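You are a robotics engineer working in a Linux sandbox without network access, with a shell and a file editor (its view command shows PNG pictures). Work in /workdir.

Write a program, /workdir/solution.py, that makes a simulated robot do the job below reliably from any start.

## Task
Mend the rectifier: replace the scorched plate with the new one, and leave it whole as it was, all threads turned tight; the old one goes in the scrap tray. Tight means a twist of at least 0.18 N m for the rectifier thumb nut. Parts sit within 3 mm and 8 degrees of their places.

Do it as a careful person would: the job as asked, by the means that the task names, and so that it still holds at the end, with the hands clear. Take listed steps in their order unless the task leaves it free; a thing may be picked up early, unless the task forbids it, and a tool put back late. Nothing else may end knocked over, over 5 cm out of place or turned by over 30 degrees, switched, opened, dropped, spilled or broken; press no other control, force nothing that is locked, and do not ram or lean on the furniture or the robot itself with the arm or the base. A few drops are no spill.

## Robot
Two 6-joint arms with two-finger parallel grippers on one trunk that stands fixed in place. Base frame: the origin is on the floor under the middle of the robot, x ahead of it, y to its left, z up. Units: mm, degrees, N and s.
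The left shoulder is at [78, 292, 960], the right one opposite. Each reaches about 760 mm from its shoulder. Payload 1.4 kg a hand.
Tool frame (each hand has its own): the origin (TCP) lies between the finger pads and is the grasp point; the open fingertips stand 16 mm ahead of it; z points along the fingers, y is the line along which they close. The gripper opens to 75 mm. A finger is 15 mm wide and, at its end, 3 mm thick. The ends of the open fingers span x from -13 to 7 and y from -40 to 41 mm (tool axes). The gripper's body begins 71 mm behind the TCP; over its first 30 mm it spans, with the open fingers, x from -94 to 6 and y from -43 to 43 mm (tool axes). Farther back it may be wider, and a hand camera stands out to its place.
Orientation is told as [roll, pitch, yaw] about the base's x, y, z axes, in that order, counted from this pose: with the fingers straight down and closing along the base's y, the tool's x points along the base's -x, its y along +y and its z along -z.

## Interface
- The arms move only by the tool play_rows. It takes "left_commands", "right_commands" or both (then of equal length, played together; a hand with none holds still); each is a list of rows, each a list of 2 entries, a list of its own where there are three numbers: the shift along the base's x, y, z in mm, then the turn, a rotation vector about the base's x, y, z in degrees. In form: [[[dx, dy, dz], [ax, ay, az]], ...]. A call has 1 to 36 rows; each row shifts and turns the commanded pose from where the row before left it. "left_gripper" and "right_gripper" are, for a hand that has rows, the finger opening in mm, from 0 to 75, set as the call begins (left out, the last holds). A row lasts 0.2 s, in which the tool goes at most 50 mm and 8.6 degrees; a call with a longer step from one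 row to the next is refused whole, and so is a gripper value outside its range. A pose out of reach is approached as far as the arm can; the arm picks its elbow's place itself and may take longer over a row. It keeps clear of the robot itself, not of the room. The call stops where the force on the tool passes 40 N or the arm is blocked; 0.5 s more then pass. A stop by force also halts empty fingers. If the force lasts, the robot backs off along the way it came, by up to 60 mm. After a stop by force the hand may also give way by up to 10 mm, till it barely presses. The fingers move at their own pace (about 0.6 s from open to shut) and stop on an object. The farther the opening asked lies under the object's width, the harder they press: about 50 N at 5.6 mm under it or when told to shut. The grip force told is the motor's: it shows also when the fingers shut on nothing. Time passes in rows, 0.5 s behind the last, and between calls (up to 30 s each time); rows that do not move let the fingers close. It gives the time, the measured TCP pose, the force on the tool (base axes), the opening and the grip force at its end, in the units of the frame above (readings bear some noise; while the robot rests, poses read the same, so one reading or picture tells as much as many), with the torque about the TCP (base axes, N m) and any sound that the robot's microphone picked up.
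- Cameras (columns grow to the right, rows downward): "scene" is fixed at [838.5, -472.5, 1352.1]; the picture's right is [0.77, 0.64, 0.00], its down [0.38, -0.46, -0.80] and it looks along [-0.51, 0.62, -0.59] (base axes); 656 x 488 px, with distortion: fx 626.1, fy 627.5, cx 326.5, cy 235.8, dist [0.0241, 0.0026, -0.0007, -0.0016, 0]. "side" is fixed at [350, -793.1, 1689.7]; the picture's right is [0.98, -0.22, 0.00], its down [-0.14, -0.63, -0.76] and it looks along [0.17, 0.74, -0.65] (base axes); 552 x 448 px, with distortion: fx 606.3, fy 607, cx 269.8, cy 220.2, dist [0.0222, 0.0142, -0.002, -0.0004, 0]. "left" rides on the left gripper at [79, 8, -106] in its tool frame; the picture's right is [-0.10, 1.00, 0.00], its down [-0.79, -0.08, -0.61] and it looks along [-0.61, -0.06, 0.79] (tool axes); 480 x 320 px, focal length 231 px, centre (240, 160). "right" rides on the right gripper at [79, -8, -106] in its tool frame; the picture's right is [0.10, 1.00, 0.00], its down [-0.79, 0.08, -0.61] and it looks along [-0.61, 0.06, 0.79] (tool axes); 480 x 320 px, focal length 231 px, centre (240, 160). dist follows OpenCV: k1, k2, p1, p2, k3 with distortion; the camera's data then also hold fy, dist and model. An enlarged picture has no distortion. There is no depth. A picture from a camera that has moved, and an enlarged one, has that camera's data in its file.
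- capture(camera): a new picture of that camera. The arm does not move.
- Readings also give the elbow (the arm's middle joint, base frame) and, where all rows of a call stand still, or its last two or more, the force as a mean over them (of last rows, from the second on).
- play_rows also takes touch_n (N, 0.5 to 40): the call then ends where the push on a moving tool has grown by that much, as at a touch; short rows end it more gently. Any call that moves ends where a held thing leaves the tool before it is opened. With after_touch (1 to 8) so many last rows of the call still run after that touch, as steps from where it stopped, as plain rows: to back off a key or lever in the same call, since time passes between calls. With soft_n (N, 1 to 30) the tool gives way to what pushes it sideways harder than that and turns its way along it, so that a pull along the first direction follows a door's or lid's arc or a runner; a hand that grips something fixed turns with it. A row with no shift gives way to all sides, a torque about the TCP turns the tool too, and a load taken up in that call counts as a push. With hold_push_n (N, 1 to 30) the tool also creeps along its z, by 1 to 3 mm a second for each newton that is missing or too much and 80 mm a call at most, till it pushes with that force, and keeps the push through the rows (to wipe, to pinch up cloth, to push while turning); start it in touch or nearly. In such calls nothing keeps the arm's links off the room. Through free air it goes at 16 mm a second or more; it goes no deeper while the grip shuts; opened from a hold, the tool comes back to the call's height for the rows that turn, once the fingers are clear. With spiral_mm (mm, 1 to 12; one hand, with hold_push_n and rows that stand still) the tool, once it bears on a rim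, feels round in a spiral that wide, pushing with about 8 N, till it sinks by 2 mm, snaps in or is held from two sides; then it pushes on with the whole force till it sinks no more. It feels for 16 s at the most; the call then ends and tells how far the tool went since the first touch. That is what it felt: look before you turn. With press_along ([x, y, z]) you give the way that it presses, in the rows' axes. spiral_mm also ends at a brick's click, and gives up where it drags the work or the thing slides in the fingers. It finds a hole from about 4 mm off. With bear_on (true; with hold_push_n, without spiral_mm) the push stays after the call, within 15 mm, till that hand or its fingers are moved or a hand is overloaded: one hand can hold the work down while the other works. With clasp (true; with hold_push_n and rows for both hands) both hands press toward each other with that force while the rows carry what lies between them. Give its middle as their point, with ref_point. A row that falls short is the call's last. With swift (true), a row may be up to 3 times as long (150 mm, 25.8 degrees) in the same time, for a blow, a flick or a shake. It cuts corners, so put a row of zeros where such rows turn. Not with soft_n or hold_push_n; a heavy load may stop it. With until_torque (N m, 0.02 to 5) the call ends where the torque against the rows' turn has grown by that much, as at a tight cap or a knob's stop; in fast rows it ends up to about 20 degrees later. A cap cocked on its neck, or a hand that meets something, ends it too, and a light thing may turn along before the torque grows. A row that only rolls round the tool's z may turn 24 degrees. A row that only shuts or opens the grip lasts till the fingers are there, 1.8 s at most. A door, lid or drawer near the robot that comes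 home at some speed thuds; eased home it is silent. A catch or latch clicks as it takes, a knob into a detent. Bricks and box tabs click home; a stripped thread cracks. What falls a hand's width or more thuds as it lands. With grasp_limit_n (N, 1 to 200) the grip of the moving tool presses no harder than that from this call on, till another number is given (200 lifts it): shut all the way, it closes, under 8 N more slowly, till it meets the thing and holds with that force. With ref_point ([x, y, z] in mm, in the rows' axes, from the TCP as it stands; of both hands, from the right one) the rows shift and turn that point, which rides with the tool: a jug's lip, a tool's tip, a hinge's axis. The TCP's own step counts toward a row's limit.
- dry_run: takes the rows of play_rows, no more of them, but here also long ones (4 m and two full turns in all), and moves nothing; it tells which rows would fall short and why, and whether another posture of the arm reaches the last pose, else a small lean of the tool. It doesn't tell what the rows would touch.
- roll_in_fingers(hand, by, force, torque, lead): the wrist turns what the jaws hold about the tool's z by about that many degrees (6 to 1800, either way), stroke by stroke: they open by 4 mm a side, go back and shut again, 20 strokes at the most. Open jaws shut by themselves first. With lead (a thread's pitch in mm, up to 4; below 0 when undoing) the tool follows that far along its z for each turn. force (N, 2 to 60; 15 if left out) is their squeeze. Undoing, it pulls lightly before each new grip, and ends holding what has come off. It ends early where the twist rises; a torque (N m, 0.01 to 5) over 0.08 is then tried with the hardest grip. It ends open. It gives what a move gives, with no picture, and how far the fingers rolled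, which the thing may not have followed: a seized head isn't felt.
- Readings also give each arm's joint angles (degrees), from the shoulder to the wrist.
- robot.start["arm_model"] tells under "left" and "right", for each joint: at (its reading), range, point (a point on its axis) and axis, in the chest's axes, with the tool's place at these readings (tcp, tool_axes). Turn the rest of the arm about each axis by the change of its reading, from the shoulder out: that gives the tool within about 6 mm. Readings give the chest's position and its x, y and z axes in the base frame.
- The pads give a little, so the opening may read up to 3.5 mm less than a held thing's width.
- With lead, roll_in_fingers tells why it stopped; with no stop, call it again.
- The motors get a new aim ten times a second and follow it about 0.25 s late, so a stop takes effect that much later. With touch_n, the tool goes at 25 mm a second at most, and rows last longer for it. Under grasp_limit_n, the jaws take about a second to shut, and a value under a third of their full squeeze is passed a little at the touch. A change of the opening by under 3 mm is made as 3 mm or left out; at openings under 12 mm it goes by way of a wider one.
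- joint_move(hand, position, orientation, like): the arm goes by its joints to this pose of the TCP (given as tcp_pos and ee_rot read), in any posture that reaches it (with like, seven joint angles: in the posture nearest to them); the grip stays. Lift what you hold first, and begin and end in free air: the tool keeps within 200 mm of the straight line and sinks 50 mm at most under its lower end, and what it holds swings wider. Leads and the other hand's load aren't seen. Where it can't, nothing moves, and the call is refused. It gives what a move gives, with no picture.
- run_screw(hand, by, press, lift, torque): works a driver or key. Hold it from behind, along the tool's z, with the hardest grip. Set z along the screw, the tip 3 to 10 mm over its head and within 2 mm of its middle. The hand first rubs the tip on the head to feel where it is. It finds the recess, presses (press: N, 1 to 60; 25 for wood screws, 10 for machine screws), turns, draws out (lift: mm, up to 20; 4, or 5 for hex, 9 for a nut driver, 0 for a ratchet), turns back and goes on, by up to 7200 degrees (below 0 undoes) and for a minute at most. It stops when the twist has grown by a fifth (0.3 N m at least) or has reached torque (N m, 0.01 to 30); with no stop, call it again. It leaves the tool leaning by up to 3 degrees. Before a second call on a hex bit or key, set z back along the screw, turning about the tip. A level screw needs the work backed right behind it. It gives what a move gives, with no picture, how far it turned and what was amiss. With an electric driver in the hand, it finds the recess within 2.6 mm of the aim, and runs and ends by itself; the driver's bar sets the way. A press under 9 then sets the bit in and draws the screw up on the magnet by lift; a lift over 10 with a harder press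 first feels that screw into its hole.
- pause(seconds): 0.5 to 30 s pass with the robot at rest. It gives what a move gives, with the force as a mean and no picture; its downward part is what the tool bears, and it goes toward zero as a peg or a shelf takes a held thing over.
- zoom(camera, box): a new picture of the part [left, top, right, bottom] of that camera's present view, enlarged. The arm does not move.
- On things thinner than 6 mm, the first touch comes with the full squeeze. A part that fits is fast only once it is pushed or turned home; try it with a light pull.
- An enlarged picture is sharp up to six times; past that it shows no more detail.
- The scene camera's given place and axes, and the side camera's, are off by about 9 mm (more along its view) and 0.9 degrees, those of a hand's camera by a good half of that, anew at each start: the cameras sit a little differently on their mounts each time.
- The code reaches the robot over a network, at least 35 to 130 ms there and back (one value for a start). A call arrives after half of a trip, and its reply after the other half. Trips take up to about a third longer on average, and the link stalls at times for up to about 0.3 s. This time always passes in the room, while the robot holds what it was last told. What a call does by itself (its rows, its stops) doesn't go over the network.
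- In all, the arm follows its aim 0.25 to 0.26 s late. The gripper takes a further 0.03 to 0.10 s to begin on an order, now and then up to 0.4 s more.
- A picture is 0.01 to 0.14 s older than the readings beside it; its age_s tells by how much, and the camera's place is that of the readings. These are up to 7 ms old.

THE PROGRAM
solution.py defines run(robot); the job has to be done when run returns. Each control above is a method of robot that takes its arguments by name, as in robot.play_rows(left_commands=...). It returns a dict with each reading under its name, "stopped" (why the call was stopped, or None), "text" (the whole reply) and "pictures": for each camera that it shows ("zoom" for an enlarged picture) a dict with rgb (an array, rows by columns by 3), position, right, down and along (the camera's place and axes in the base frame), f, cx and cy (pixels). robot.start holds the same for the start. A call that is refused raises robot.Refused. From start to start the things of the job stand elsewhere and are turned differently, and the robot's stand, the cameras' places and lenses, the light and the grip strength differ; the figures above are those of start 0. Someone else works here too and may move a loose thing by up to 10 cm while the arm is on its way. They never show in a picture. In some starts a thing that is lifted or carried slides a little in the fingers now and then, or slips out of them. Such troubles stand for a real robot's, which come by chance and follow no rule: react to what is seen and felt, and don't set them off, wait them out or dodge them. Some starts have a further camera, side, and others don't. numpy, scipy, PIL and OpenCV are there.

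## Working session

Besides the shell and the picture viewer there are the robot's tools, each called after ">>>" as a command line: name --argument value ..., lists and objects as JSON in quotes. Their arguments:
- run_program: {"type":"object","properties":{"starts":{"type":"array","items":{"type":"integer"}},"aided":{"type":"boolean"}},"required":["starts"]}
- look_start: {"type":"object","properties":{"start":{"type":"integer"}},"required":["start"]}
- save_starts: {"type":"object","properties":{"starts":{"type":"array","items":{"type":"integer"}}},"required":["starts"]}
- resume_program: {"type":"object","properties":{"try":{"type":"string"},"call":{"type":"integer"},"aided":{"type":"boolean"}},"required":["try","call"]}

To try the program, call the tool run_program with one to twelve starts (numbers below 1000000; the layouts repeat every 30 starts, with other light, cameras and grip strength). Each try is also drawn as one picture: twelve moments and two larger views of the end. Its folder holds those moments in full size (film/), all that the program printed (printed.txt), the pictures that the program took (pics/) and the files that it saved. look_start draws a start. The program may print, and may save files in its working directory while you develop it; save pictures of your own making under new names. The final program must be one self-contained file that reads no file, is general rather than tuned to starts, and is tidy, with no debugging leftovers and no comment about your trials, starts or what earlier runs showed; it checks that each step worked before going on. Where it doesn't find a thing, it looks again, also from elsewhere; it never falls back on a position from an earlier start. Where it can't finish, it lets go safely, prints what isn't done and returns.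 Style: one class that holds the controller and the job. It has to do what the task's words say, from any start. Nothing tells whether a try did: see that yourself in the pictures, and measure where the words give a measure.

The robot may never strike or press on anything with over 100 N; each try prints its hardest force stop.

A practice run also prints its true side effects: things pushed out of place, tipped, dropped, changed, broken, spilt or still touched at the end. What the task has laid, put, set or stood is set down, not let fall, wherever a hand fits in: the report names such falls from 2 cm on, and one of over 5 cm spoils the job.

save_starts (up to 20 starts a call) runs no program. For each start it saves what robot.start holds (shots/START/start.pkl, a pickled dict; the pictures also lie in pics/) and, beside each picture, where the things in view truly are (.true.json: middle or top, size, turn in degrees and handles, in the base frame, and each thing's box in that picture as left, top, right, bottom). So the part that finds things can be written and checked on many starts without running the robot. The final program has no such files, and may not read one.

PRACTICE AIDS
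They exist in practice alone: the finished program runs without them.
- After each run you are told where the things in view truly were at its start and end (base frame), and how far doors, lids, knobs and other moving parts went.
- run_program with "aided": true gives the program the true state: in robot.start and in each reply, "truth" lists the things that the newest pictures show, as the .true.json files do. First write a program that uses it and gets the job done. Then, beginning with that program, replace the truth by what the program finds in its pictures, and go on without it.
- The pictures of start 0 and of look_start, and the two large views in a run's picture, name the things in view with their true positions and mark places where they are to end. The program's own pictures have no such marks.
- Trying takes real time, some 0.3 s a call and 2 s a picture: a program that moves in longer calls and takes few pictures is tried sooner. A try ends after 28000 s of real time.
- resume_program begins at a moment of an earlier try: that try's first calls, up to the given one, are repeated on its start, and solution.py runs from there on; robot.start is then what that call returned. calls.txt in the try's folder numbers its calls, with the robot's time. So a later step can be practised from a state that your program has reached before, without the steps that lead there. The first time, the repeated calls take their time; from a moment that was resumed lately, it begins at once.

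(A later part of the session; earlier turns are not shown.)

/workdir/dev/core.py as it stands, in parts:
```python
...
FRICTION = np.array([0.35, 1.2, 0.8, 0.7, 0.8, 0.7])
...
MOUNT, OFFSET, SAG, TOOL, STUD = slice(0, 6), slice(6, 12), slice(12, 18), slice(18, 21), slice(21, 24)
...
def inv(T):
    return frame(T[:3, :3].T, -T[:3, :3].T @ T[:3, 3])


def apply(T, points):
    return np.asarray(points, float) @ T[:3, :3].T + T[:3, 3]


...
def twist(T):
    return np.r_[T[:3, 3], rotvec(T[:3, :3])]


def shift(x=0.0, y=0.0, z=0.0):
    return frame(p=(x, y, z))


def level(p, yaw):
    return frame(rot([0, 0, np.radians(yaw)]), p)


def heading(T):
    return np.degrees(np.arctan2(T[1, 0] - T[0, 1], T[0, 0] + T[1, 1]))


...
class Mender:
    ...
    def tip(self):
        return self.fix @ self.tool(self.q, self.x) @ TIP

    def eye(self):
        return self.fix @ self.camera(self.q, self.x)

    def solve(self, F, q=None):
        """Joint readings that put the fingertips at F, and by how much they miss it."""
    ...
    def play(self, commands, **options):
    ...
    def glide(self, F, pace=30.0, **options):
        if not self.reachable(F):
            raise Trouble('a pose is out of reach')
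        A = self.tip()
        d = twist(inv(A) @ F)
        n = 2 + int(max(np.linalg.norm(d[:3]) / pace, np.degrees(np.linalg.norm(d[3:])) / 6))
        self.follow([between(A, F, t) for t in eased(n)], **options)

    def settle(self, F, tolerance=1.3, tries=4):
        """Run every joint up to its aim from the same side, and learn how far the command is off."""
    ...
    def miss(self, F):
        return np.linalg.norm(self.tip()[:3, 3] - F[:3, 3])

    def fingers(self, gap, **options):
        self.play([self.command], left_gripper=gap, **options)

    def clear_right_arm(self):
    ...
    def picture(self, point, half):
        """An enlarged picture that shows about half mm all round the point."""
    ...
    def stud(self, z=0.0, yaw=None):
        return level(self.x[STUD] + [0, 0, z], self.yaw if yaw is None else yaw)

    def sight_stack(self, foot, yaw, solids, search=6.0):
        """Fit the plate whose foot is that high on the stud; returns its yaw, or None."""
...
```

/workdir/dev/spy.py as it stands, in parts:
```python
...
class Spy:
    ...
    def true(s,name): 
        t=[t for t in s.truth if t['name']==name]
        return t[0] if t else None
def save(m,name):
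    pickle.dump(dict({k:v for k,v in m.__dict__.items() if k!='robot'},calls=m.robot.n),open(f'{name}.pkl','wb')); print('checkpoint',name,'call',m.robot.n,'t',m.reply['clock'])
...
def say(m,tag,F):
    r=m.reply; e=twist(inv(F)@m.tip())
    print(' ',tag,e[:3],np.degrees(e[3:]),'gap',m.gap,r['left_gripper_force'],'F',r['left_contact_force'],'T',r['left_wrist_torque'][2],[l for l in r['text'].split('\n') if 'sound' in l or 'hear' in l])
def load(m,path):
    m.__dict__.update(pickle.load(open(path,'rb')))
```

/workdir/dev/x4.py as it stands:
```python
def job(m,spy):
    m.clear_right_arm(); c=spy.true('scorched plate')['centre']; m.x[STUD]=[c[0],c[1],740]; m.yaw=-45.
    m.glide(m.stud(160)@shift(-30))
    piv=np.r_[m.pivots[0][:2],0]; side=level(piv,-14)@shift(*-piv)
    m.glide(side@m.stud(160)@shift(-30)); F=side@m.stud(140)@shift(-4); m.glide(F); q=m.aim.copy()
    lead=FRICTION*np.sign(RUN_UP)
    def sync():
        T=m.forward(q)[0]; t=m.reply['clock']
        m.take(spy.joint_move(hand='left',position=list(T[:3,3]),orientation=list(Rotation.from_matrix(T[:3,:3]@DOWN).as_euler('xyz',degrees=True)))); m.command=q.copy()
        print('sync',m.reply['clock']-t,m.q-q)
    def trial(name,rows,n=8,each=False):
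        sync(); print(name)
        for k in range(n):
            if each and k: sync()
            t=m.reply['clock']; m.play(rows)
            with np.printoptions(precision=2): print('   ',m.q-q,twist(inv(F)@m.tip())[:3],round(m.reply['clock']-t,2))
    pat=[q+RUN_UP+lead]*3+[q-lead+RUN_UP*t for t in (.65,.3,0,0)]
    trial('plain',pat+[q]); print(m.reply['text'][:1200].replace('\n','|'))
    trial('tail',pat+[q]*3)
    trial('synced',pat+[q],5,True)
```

```bash
cd /workdir; python3 - <<'E'
s=open('dev/x4.py').read()
a=s.index("    def trial(")
s=s[:a]+'''    def trial(name,up,ramp,n=9):
        up=np.array(up); lead=FRICTION*np.sign(up); E=[]
        for k in range(n):
            m.play([q+up+lead]*3+[q-lead+up*t for t in ramp]+[q]); E.append(np.r_[m.q-q,twist(inv(F)@m.tip())[:3]])
        E=np.array(E)
        with np.printoptions(precision=2): print(name,E.mean(0),E.std(0),'\\n   z',E[:,8],'x',E[:,6])
    trial('A',[.4,-.7,1.2,-.7,.9,.8],(.65,.3,0,0))
    trial('B',[.4,.7,-1.2,.7,.9,.8],(.65,.3,0,0))
    trial('A long',[.4,-1,1.8,-1,.9,.8],(.7,.4,.15,0,0,0))
    trial('B long',[.4,1,-1.8,1,.9,.8],(.7,.4,.15,0,0,0))
    E=[]
    for k in range(8):
        m.play([q+FRICTION*[1,1,-1,1,1,1]*a*(-1)**k for k,a in enumerate(np.linspace(1.8,0.6,8)) for _ in range(2)]+[q]); E.append(np.r_[m.q-q,twist(inv(F)@m.tip())[:3]])
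    E=np.array(E)
    with np.printoptions(precision=2): print('dither',E.mean(0),E.std(0),'\\n   z',E[:,8],'x',E[:,6])
'''
open('dev/x4.py','w').write(s)
E
cat dev/core.py dev/spy.py dev/x4.py > solution.py
```

```text
(no output)
```

>>> run_program --starts '[12]' --aided true

```text
start 12: the program ran to its end; ended at 128 s after 48 calls; force stops 0; side effects: none; picture: runs/018_start12/film.png
truly, at the start (base frame, mm): black lug middle [503.0, 22.0, 776.0], turned -45.0 degrees; rectifier plate middle [513.0, 32.0, 784.0], turned -45.0 degrees; plate spacer middle [513.0, 32.0, 792.0], turned -45.0 degrees; rectifier plate middle [513.0, 32.0, 800.0], turned -45.0 degrees; plate spacer middle [513.0, 32.0, 808.0], turned -45.0 degrees; new plate middle [403.0, 135.0, 760.0], turned -45.0 degrees; plate spacer middle [513.0, 32.0, 824.0], turned -45.0 degrees; rectifier plate middle [513.0, 32.0, 832.0], turned -45.0 degrees; red lug middle [503.0, 22.0, 840.0], turned -45.0 degrees; stack insulator middle [513.0, 32.0, 848.0], turned -45.0 degrees; pressure ring middle [513.0, 32.0, 856.0], turned -45.0 degrees; rectifier thumb nut middle [513.0, 32.0, 867.0], turned -45.0 degrees; scorched plate middle [513.0, 32.0, 816.0], turned -45.0 degrees; scrap top [569.0, -115.0, 744.0], turned -11.0 degrees; plate rest middle [403.0, 135.0, 751.0], turned -45.0 degrees; vacuum tube middle [442.0, 279.0, 785.0], turned -45.0 degrees
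truly, at the end (base frame, mm): black lug middle [503.0, 22.0, 776.0], turned -45.0 degrees; rectifier plate middle [513.0, 32.0, 784.0], turned -45.0 degrees; plate spacer middle [513.0, 32.0, 792.0], turned -45.0 degrees; rectifier plate middle [513.0, 32.0, 800.0], turned -45.0 degrees; plate spacer middle [513.0, 32.0, 808.0], turned -45.0 degrees; new plate middle [403.0, 135.0, 760.0], turned -45.0 degrees; plate spacer middle [513.0, 32.0, 824.0], turned -45.0 degrees; rectifier plate middle [513.0, 32.0, 832.0], turned -45.0 degrees; red lug middle [503.0, 22.0, 840.0], turned -45.0 degrees; stack insulator middle [513.0, 32.0, 848.0], turned -45.0 degrees; pressure ring middle [513.0, 32.0, 856.0], turned -45.0 degrees; rectifier thumb nut middle [513.0, 32.0, 867.0], turned -45.0 degrees; scorched plate middle [513.0, 32.0, 816.0], turned -45.0 degrees; scrap top [569.0, -115.0, 744.0], turned -11.0 degrees; rectifier block middle [513.0, 32.0, 809.0], turned -45.0 degrees; scrap tray middle [569.0, -115.0, 751.0], turned -11.0 degrees
A [ 0.04  0.03 -0.26  0.07  0.12  0.21  0.7  -0.04  0.97] [0.04 0.11 0.29 0.15 0.07 0.05 0.76 0.48 0.63] 
   z [0.1  1.57 1.26 0.2  0.63 1.13 1.92 1.55 0.33] x [ 0.68  0.28 -0.26 -0.19  0.28  0.62  2.18  1.5   1.24]
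B [ 0.09  0.67 -0.38  0.29  0.14  0.29 -0.58 -0.76 -4.16] [0.06 0.23 0.42 0.21 0.14 0.03 0.86 0.32 1.91] 
   z [-4.19  0.03 -3.52 -2.74 -5.11 -6.78 -6.05 -3.75 -5.37] x [-1.58  0.65 -0.17 -0.23 -0.96 -1.52 -1.79  0.51 -0.12]
A long [ 0.1   0.53 -1.46  0.71  0.19  0.22  2.1   0.06  2.26] [0.03 0.21 0.36 0.28 0.08 0.09 1.07 0.34 1.57] 
   z [ 3.04  1.23  5.    1.83  1.83  3.11 -1.11  2.98  2.42] x [ 2.72  1.46  3.88  1.92  2.43  2.79 -0.28  2.18  1.81]
B long [-0.05  1.21 -0.82  0.57  0.03  0.06 -0.97  0.26 -6.83] [0.07 0.2  0.27 0.18 0.11 0.08 0.58 0.36 1.54] 
   z [-4.39 -7.65 -7.56 -8.81 -8.1  -7.34 -4.04 -6.19 -7.36] x [ 0.12 -0.99 -0.82 -1.62 -1.65 -0.92 -0.17 -1.25 -1.38]
dither [-0.16  0.91 -1.26  0.89 -0.07 -0.15 -0.34  1.34 -2.17] [0.04 0.3  0.49 0.26 0.07 0.09 1.   0.41 3.26] 
   z [-3.94 -2.59 -0.82  0.64 -5.41 -2.74 -6.7   4.2 ] x [-1.09 -0.28  0.68 -0.25 -1.29 -0.01 -1.85  1.39]
```

```bash
cd /workdir; grep -v '^$' runs/018_*/printed.txt | cut -c1-900
```

```text
A [ 0.04  0.03 -0.26  0.07  0.12  0.21  0.7  -0.04  0.97] [0.04 0.11 0.29 0.15 0.07 0.05 0.76 0.48 0.63] 
   z [0.1  1.57 1.26 0.2  0.63 1.13 1.92 1.55 0.33] x [ 0.68  0.28 -0.26 -0.19  0.28  0.62  2.18  1.5   1.24]
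B [ 0.09  0.67 -0.38  0.29  0.14  0.29 -0.58 -0.76 -4.16] [0.06 0.23 0.42 0.21 0.14 0.03 0.86 0.32 1.91] 
   z [-4.19  0.03 -3.52 -2.74 -5.11 -6.78 -6.05 -3.75 -5.37] x [-1.58  0.65 -0.17 -0.23 -0.96 -1.52 -1.79  0.51 -0.12]
A long [ 0.1   0.53 -1.46  0.71  0.19  0.22  2.1   0.06  2.26] [0.03 0.21 0.36 0.28 0.08 0.09 1.07 0.34 1.57] 
   z [ 3.04  1.23  5.    1.83  1.83  3.11 -1.11  2.98  2.42] x [ 2.72  1.46  3.88  1.92  2.43  2.79 -0.28  2.18  1.81]
B long [-0.05  1.21 -0.82  0.57  0.03  0.06 -0.97  0.26 -6.83] [0.07 0.2  0.27 0.18 0.11 0.08 0.58 0.36 1.54] 
   z [-4.39 -7.65 -7.56 -8.81 -8.1  -7.34 -4.04 -6.19 -7.36] x [ 0.12 -0.99 -0.82 -1.62 -1.65 -0.92 -0.17 -1.25 -1.38]
dither [-0.16  0.91 -1.26  0.89 -0.07 -0.15 -0.34  1.34 -2.17] [0.04 0.3  0.49 0.26 0.07 0.09 1.   0.41 3.26] 
   z [-3.94 -2.59 -0.82  0.64 -5.41 -2.74 -6.7   4.2 ] x [-1.09 -0.28  0.68 -0.25 -1.29 -0.01 -1.85  1.39]
```

```bash
cd /workdir
sed -i 's/^RUN_UP = .*/RUN_UP = np.array([0.4, -0.7, 1.2, -0.7, 0.9, 0.8])/' dev/core.py
cat > dev/x5.py <<'E'
RESUME='/workdir/runs/012_start3/nutoff.pkl'
PARTS={'nut':(120,26,0),'ring':(112,28,0),'insulator':(104,24,0),'lug':(96,49,-13.5),'plate':(88,50,0),'spacer':(80,16,0),'scorched':(72,50,0)}
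SOL={'ring':[((0,0),14.5,112,120)],'insulator':[((0,0),12.5,104,112)],'lug':[((0,0),11.5,96,104),((0,-20),(4,12),98,102),((0,-32),(6,7),96,104)],'plate':[((0,0),11.5,88,96),((0,0),(26,26),91,93)],'spacer':[((0,0),8.5,80,88)],'scorched':[((0,0),11.5,72,80),((0,0),(26,26),75,77)]}
TRUE={'nut':'rectifier thumb nut','ring':'pressure ring','insulator':'stack insulator','lug':'red lug','scorched':'scorched plate','new':'new plate'}
def sight(m,spy,on):
    foot=88 if 'plate' in on else 56
    sol=[((0,0),3.5,foot,137),((0,0),11.5,foot+4,foot+8)]+[s for n in on for s in SOL[n] if s[3]>foot+6]+([] if foot==88 else [((0,0),8.5,64,72)])
    y=m.sight_stack(foot,m.yaw,sol,3); print('  sight',foot,'%.2f'%m.share,y and round(y,1),m.innovation[:3],np.degrees(m.innovation[3:5])); return y
def grip(X,name): return X@shift(-4,PARTS[name][2],2.5)
def snap(m,spy,tag,X,half=30):
    spy.tag=tag; m.picture(apply(X,[0,0,6]),half); spy.log[-1]['X']=X; spy.tag=''
def put(m,spy,name,X):
    H=inv(m.held); m.glide(m.stud(150)@H if 0 else level(np.r_[X[:2,3],m.stud(150)[2,3]],heading(X))@H); m.fix=np.eye(4)
    m.glide(shift(z=15)@X@H); snap(m,spy,'held '+name,m.tip()@m.held)
    m.glide(shift(z=-2)@X@H,pace=5); say(m,'down',X@H); X=m.tip()@m.held; X=level(np.r_[X[:2,3],m.x[STUD][2]],heading(X))
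    m.fingers(min(75,PARTS[name][1]+22)); m.glide(grip(X,name)@shift(z=22),pace=10); snap(m,spy,'table '+name,X,36)
    t=spy.true(TRUE.get(name,'')); print('  put',name,X[:3,3],t and (t['centre'],t['yaw'],t['tilt']))
    m.glide(grip(X,name)@shift(-20,0,150)); snap(m,spy,'far '+name,X,110); m.places[name]=X
def job(m,spy):
    m.places={}
    spy.start=pickle.load(open('/workdir/shots/3/start.pkl','rb')); m.clear_right_arm()
    slots={'nut':(40,-150),'ring':(0,-150),'insulator':(-40,-150),'spacer':(-75,-155),'lug':(-112,-135),'plate':(-110,-72)}
    m.held=shift(4,0,-6); snap(m,spy,'stud nut',m.tip()@m.held)
    put(m,spy,'nut',m.stud()@shift(*slots['nut']))
    on=['ring','insulator','lug','plate','spacer','scorched']
    for name in list(on):
        foot,w,off=PARTS[name]; print(name,m.reply['clock'])
        X=m.stud(foot-.7); m.glide(grip(m.stud(150),name),left_gripper=min(75,w+22)); m.glide(grip(m.stud(foot+18),name),pace=15)
        spy.tag='before '+name; sight(m,spy,on); X=m.stud(foot-(.4 if foot<88 else 0))
        m.glide(grip(X,name),pace=8); say(m,'glided',grip(X,name))
        if m.miss(grip(X,name))>1.3: m.settle(grip(X,name)); say(m,'settled',grip(X,name))
        m.fingers(0); say(m,'shut',grip(X,name)); m.held=inv(m.tip())@X; on.remove(name)
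        m.glide(m.stud(146)@inv(m.held),pace=6); say(m,'lifted',m.stud(146)@inv(m.held))
        snap(m,spy,'stud '+name,m.tip()@m.held,45); spy.tag='after '+name; sight(m,spy,on)
        if name=='scorched': break
        put(m,spy,name,m.stud()@shift(*slots[name]))
    t=spy.true('scrap'); X=level(np.r_[t['top'][:2],m.x[STUD][2]+4],m.yaw)
    print(X[:3,3],m.solve(X@inv(m.held)))
    save(m,'stripped')
E
cat dev/core.py dev/spy.py dev/x5.py > solution.py
```

```text
(no output)
```

>>> resume_program --try "012_start3" --call 115 --aided true

```text
start 3: the program ran to its end; ended at 375 s after 111 calls; force stops 0; side effects: sr scorched is still touched; picture: runs/019_start3/film.png
truly, at the start (base frame, mm): black lug middle [468.0, 199.0, 776.0], turned -45.0 degrees; rectifier plate middle [477.0, 209.0, 784.0], turned -45.0 degrees; plate spacer middle [477.0, 209.0, 792.0], turned -45.0 degrees; rectifier plate middle [477.0, 209.0, 800.0], turned -45.0 degrees; plate spacer middle [477.0, 209.0, 808.0], turned -45.0 degrees; new plate middle [368.0, 311.0, 760.0], turned -45.0 degrees; plate spacer middle [477.0, 209.0, 824.0], turned -45.0 degrees; rectifier plate middle [477.0, 209.0, 832.0], turned -45.0 degrees; red lug middle [468.0, 199.0, 840.0], turned -45.0 degrees; stack insulator middle [477.0, 209.0, 848.0], turned -45.0 degrees; pressure ring middle [477.0, 209.0, 856.0], turned -45.0 degrees; rectifier thumb nut middle [477.0, 209.0, 867.0], turned -45.0 degrees; scorched plate middle [477.0, 209.0, 816.0], turned -45.0 degrees; scrap top [555.0, 105.0, 744.0], turned -51.0 degrees; plate rest middle [368.0, 311.0, 751.0], turned -45.0 degrees; vacuum tube middle [442.0, 421.0, 787.0], turned -45.0 degrees
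truly, at the end (base frame, mm): black lug middle [468.0, 199.0, 776.0], turned -45.0 degrees; rectifier plate middle [477.0, 208.0, 784.0], turned -45.0 degrees; plate spacer middle [477.0, 208.0, 792.0], turned -45.0 degrees; rectifier plate middle [477.0, 208.0, 800.0], turned -45.0 degrees; plate spacer middle [477.0, 208.0, 808.0], turned -45.0 degrees; new plate middle [367.0, 311.0, 760.0], turned -45.0 degrees; plate spacer middle [315.0, 153.0, 744.0], turned -45.0 degrees; rectifier plate middle [344.0, 237.0, 744.0], turned -45.0 degrees; red lug middle [287.0, 185.0, 744.0], turned -45.0 degrees; stack insulator middle [343.0, 132.0, 744.0], turned -52.0 degrees; pressure ring middle [369.0, 105.0, 744.0], turned -44.0 degrees; rectifier thumb nut middle [393.0, 77.0, 747.0], turned -71.0 degrees; scorched plate middle [477.0, 209.0, 888.0], turned -45.0 degrees; scrap top [555.0, 105.0, 744.0], turned -51.0 degrees; rectifier block middle [477.0, 209.0, 809.0], turned -45.0 degrees; vacuum tube middle [548.0, 315.0, 787.0], turned -45.0 degrees
]
  glided [ 0.9 -0.7 -0.8] [ 0.1 -0.1  0. ] gap 70.7 0.1 F [-2.3, -0.2, -0.5] T 0.02 []
  settled [ 0.2  0.4 -0.3] [-0.   0.2  0. ] gap 70.7 0.2 F [1.1, -0.4, 0.0] T -0.02 []
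  shut [ 0.4 -0.  -0.3] [-0.   0.2 -0.1] gap 48.8 52.1 F [1.3, -0.2, 1.0] T -0.03 []
  lifted [-1.1 -1.1 -3.3] [-0.2  0.3 -0. ] gap 48.8 52.1 F [0.9, 0.9, -0.6] T -0.02 []
  sight 56 0.90 -45.0 [-2.1  0.2  3.2] [ 0.5 -0.1]
  down [-5.1 -3.2  0.4] [-0.8  1.1 -0.1] gap 48.8 52.3 F [-2.1, 0.6, 4.5] T -0.02 []
  put plate [339.4 236.8 739.4] None
spacer 337.3
  sight 56 0.97 -44.7 [0.4 1.2 0.4] [-0.1 -3.2]
  glided [-1.3 -1.2 -0.7] [-0.2 -0.  -0. ] gap 37.8 0.0 F [2.3, -0.7, 0.5] T -0.01 []
  settled [ 0.1 -0.9 -0.6] [-0.1  0.1  0. ] gap 37.8 0.1 F [-1.0, -0.2, -0.8] T 0.01 []
  shut [ 0.7  0.7 -0.4] [ 0.3 -0.1  0. ] gap 14.7 51.5 F [1.0, -1.2, 0.3] T -0.01 []
  lifted [ 0.2  1.1 -1.8] [-0.1  0.2  0.1] gap 14.7 51.5 F [1.1, 0.0, -0.7] T -0.01 []
  sight 56 0.90 -44.6 [-1.7 -0.4  3.2] [0. 0.]
  down [-1.3 -0.5  0.2] [-0.3  0.2 -0.2] gap 14.7 52.3 F [-0.5, -0.2, 0.8] T 0.0 []
  put spacer [309.9 152.9 740.1] None
scorched 362.3
  sight 56 0.97 -45.3 [0.4 0.9 0.6] [ 0.6 -2.8]
  glided [1.2 0.3 0.1] [-0.1  0.1  0. ] gap 71.8 0.1 F [0.2, 0.8, 0.1] T 0.05 []
  shut [1.3 0.3 0.1] [-0.1  0.1  0. ] gap 48.8 52.0 F [0.5, -0.5, 0.6] T 0.0 []
  lifted [-0.1 -0.9 -2.6] [-0.3  0.3 -0.1] gap 48.8 52.0 F [0.2, 0.8, -0.1] T 0.03 []
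  sight 56 0.99 -45.0 [-0.6  1.3 -0.8] [0.3 0.2]
[555.  105.  744.5] (array([ 20.7,  62.7,  58.9,  39.9,  82. , -21.9]), np.float64(0.014504782079914109))
checkpoint stripped call 111 t 374.8
```

```bash
cd /workdir; grep -v '^$' runs/019_*/printed.txt | cut -c1-140
```

```text
  down [-5.3 -3.   2.5] [-0.4  1.3 -0.1] gap 24.6 52.6 F [-1.3, 1.5, 5.5] T -0.02 []
  put nut [389.2  75.6 739.1] ([393.0, 77.0, 747.0], -71.0, 0)
ring 232.3
  sight 88 0.98 -44.8 [-0.1  0.4  0.3] [0.2 0. ]
  glided [ 0.8 -0.5  1.5] [-0.1  0.3 -0.1] gap 50.7 0.1 F [-0.4, -0.1, 0.0] T 0.02 []
  settled [-0.2 -0.8 -0.7] [-0.1  0.1 -0.1] gap 50.7 0.0 F [0.3, 1.1, 0.5] T -0.01 []
  shut [ 0.1 -0.8 -0.7] [ 0.   0.1 -0.1] gap 26.9 52.1 F [-0.2, -0.4, -0.2] T -0.01 []
  lifted [-0.2 -0.9 -4.8] [-0.3  0.4 -0.2] gap 26.9 51.7 F [-0.3, -1.2, -1.3] T 0.01 []
  sight 88 0.97 -45.0 [-0.4  1.  -0.1] [ 0.1 -0. ]
  down [-4.  -0.2  1.7] [-0.1  0.6  0.1] gap 26.9 51.5 F [-1.3, 1.1, 4.6] T -0.03 []
  put ring [364.1 104.6 739.2] ([369.0, 105.0, 744.0], -44.0, 0)
insulator 259.2
  sight 88 0.98 -44.7 [ 0.5 -0.3  0. ] [-0.1 -0. ]
  glided [ 1.3 -0.3  0.3] [ 0.1  0.1 -0.2] gap 45.8 0.1 F [0.5, 0.6, 0.2] T 0.03 []
  settled [-0.5  0.4  1.1] [0.  0.  0.1] gap 45.8 0.0 F [-1.0, -0.7, 0.0] T 0.03 []
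  shut [-0.3  0.3  1.2] [0.1 0.1 0. ] gap 22.6 51.9 F [1.2, -0.4, 0.7] T 0.0 []
  lifted [ 0.9  0.6 -3. ] [-0.1  0.   0. ] gap 22.6 51.7 F [0.2, -0.5, 0.5] T -0.03 []
  sight 88 0.99 -45.3 [-0.2 -0.6 -0.1] [ 0.2 -0. ]
  down [-1.6 -0.4  1. ] [-0.   0.1 -0.2] gap 22.6 51.9 F [-1.9, -0.1, 4.0] T -0.01 []
  put insulator [337.4 131.5 739.6] ([343.0, 132.0, 744.0], -52.0, 0)
lug 286.2
  sight 88 0.98 -45.2 [ 0.4 -0.8  0.1] [-0.1  0. ]
  glided [-0.6 -0.6 -0.4] [-0.   0.1 -0.2] gap 70.6 0.1 F [-0.2, 0.4, 0.1] T 0.01 []
  shut [-0.2 -1.3 -0.1] [-0.2  0.  -0.2] gap 47.8 52.2 F [-0.1, 1.1, 0.1] T -0.03 []
  lifted [-0.3 -0.1 -3. ] [-0.2  0.2 -0. ] gap 47.8 52.1 F [0.0, 0.2, 0.5] T 0.02 []
  sight 88 1.00 -45.3 [-0.1  0.   0.1] [ 0.1 -0.1]
  down [-7.4 -2.4 -1.1] [-0.5  1.4  0.1] gap 47.8 52.0 F [-2.5, 0.0, 10.0] T 0.07 []
  put lug [292.2 196.1 739.5] ([287.0, 185.0, 744.0], -45.0, 0)
plate 309.1
  sight 88 0.99 -45.3 [ 0.1 -0.3 -0. ] [ 0. -0.]
  glided [ 0.9 -0.7 -0.8] [ 0.1 -0.1  0. ] gap 70.7 0.1 F [-2.3, -0.2, -0.5] T 0.02 []
  settled [ 0.2  0.4 -0.3] [-0.   0.2  0. ] gap 70.7 0.2 F [1.1, -0.4, 0.0] T -0.02 []
  shut [ 0.4 -0.  -0.3] [-0.   0.2 -0.1] gap 48.8 52.1 F [1.3, -0.2, 1.0] T -0.03 []
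  lifted [-1.1 -1.1 -3.3] [-0.2  0.3 -0. ] gap 48.8 52.1 F [0.9, 0.9, -0.6] T -0.02 []
  sight 56 0.90 -45.0 [-2.1  0.2  3.2] [ 0.5 -0.1]
  down [-5.1 -3.2  0.4] [-0.8  1.1 -0.1] gap 48.8 52.3 F [-2.1, 0.6, 4.5] T -0.02 []
  put plate [339.4 236.8 739.4] None
spacer 337.3
  sight 56 0.97 -44.7 [0.4 1.2 0.4] [-0.1 -3.2]
  glided [-1.3 -1.2 -0.7] [-0.2 -0.  -0. ] gap 37.8 0.0 F [2.3, -0.7, 0.5] T -0.01 []
  settled [ 0.1 -0.9 -0.6] [-0.1  0.1  0. ] gap 37.8 0.1 F [-1.0, -0.2, -0.8] T 0.01 []
  shut [ 0.7  0.7 -0.4] [ 0.3 -0.1  0. ] gap 14.7 51.5 F [1.0, -1.2, 0.3] T -0.01 []
  lifted [ 0.2  1.1 -1.8] [-0.1  0.2  0.1] gap 14.7 51.5 F [1.1, 0.0, -0.7] T -0.01 []
  sight 56 0.90 -44.6 [-1.7 -0.4  3.2] [0. 0.]
  down [-1.3 -0.5  0.2] [-0.3  0.2 -0.2] gap 14.7 52.3 F [-0.5, -0.2, 0.8] T 0.0 []
  put spacer [309.9 152.9 740.1] None
scorched 362.3
  sight 56 0.97 -45.3 [0.4 0.9 0.6] [ 0.6 -2.8]
  glided [1.2 0.3 0.1] [-0.1  0.1  0. ] gap 71.8 0.1 F [0.2, 0.8, 0.1] T 0.05 []
  shut [1.3 0.3 0.1] [-0.1  0.1  0. ] gap 48.8 52.0 F [0.5, -0.5, 0.6] T 0.0 []
  lifted [-0.1 -0.9 -2.6] [-0.3  0.3 -0.1] gap 48.8 52.0 F [0.2, 0.8, -0.1] T 0.03 []
  sight 56 0.99 -45.0 [-0.6  1.3 -0.8] [0.3 0.2]
[555.  105.  744.5] (array([ 20.7,  62.7,  58.9,  39.9,  82. , -21.9]), np.float64(0.014504782079914109))
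checkpoint stripped call 111 t 374.8
```

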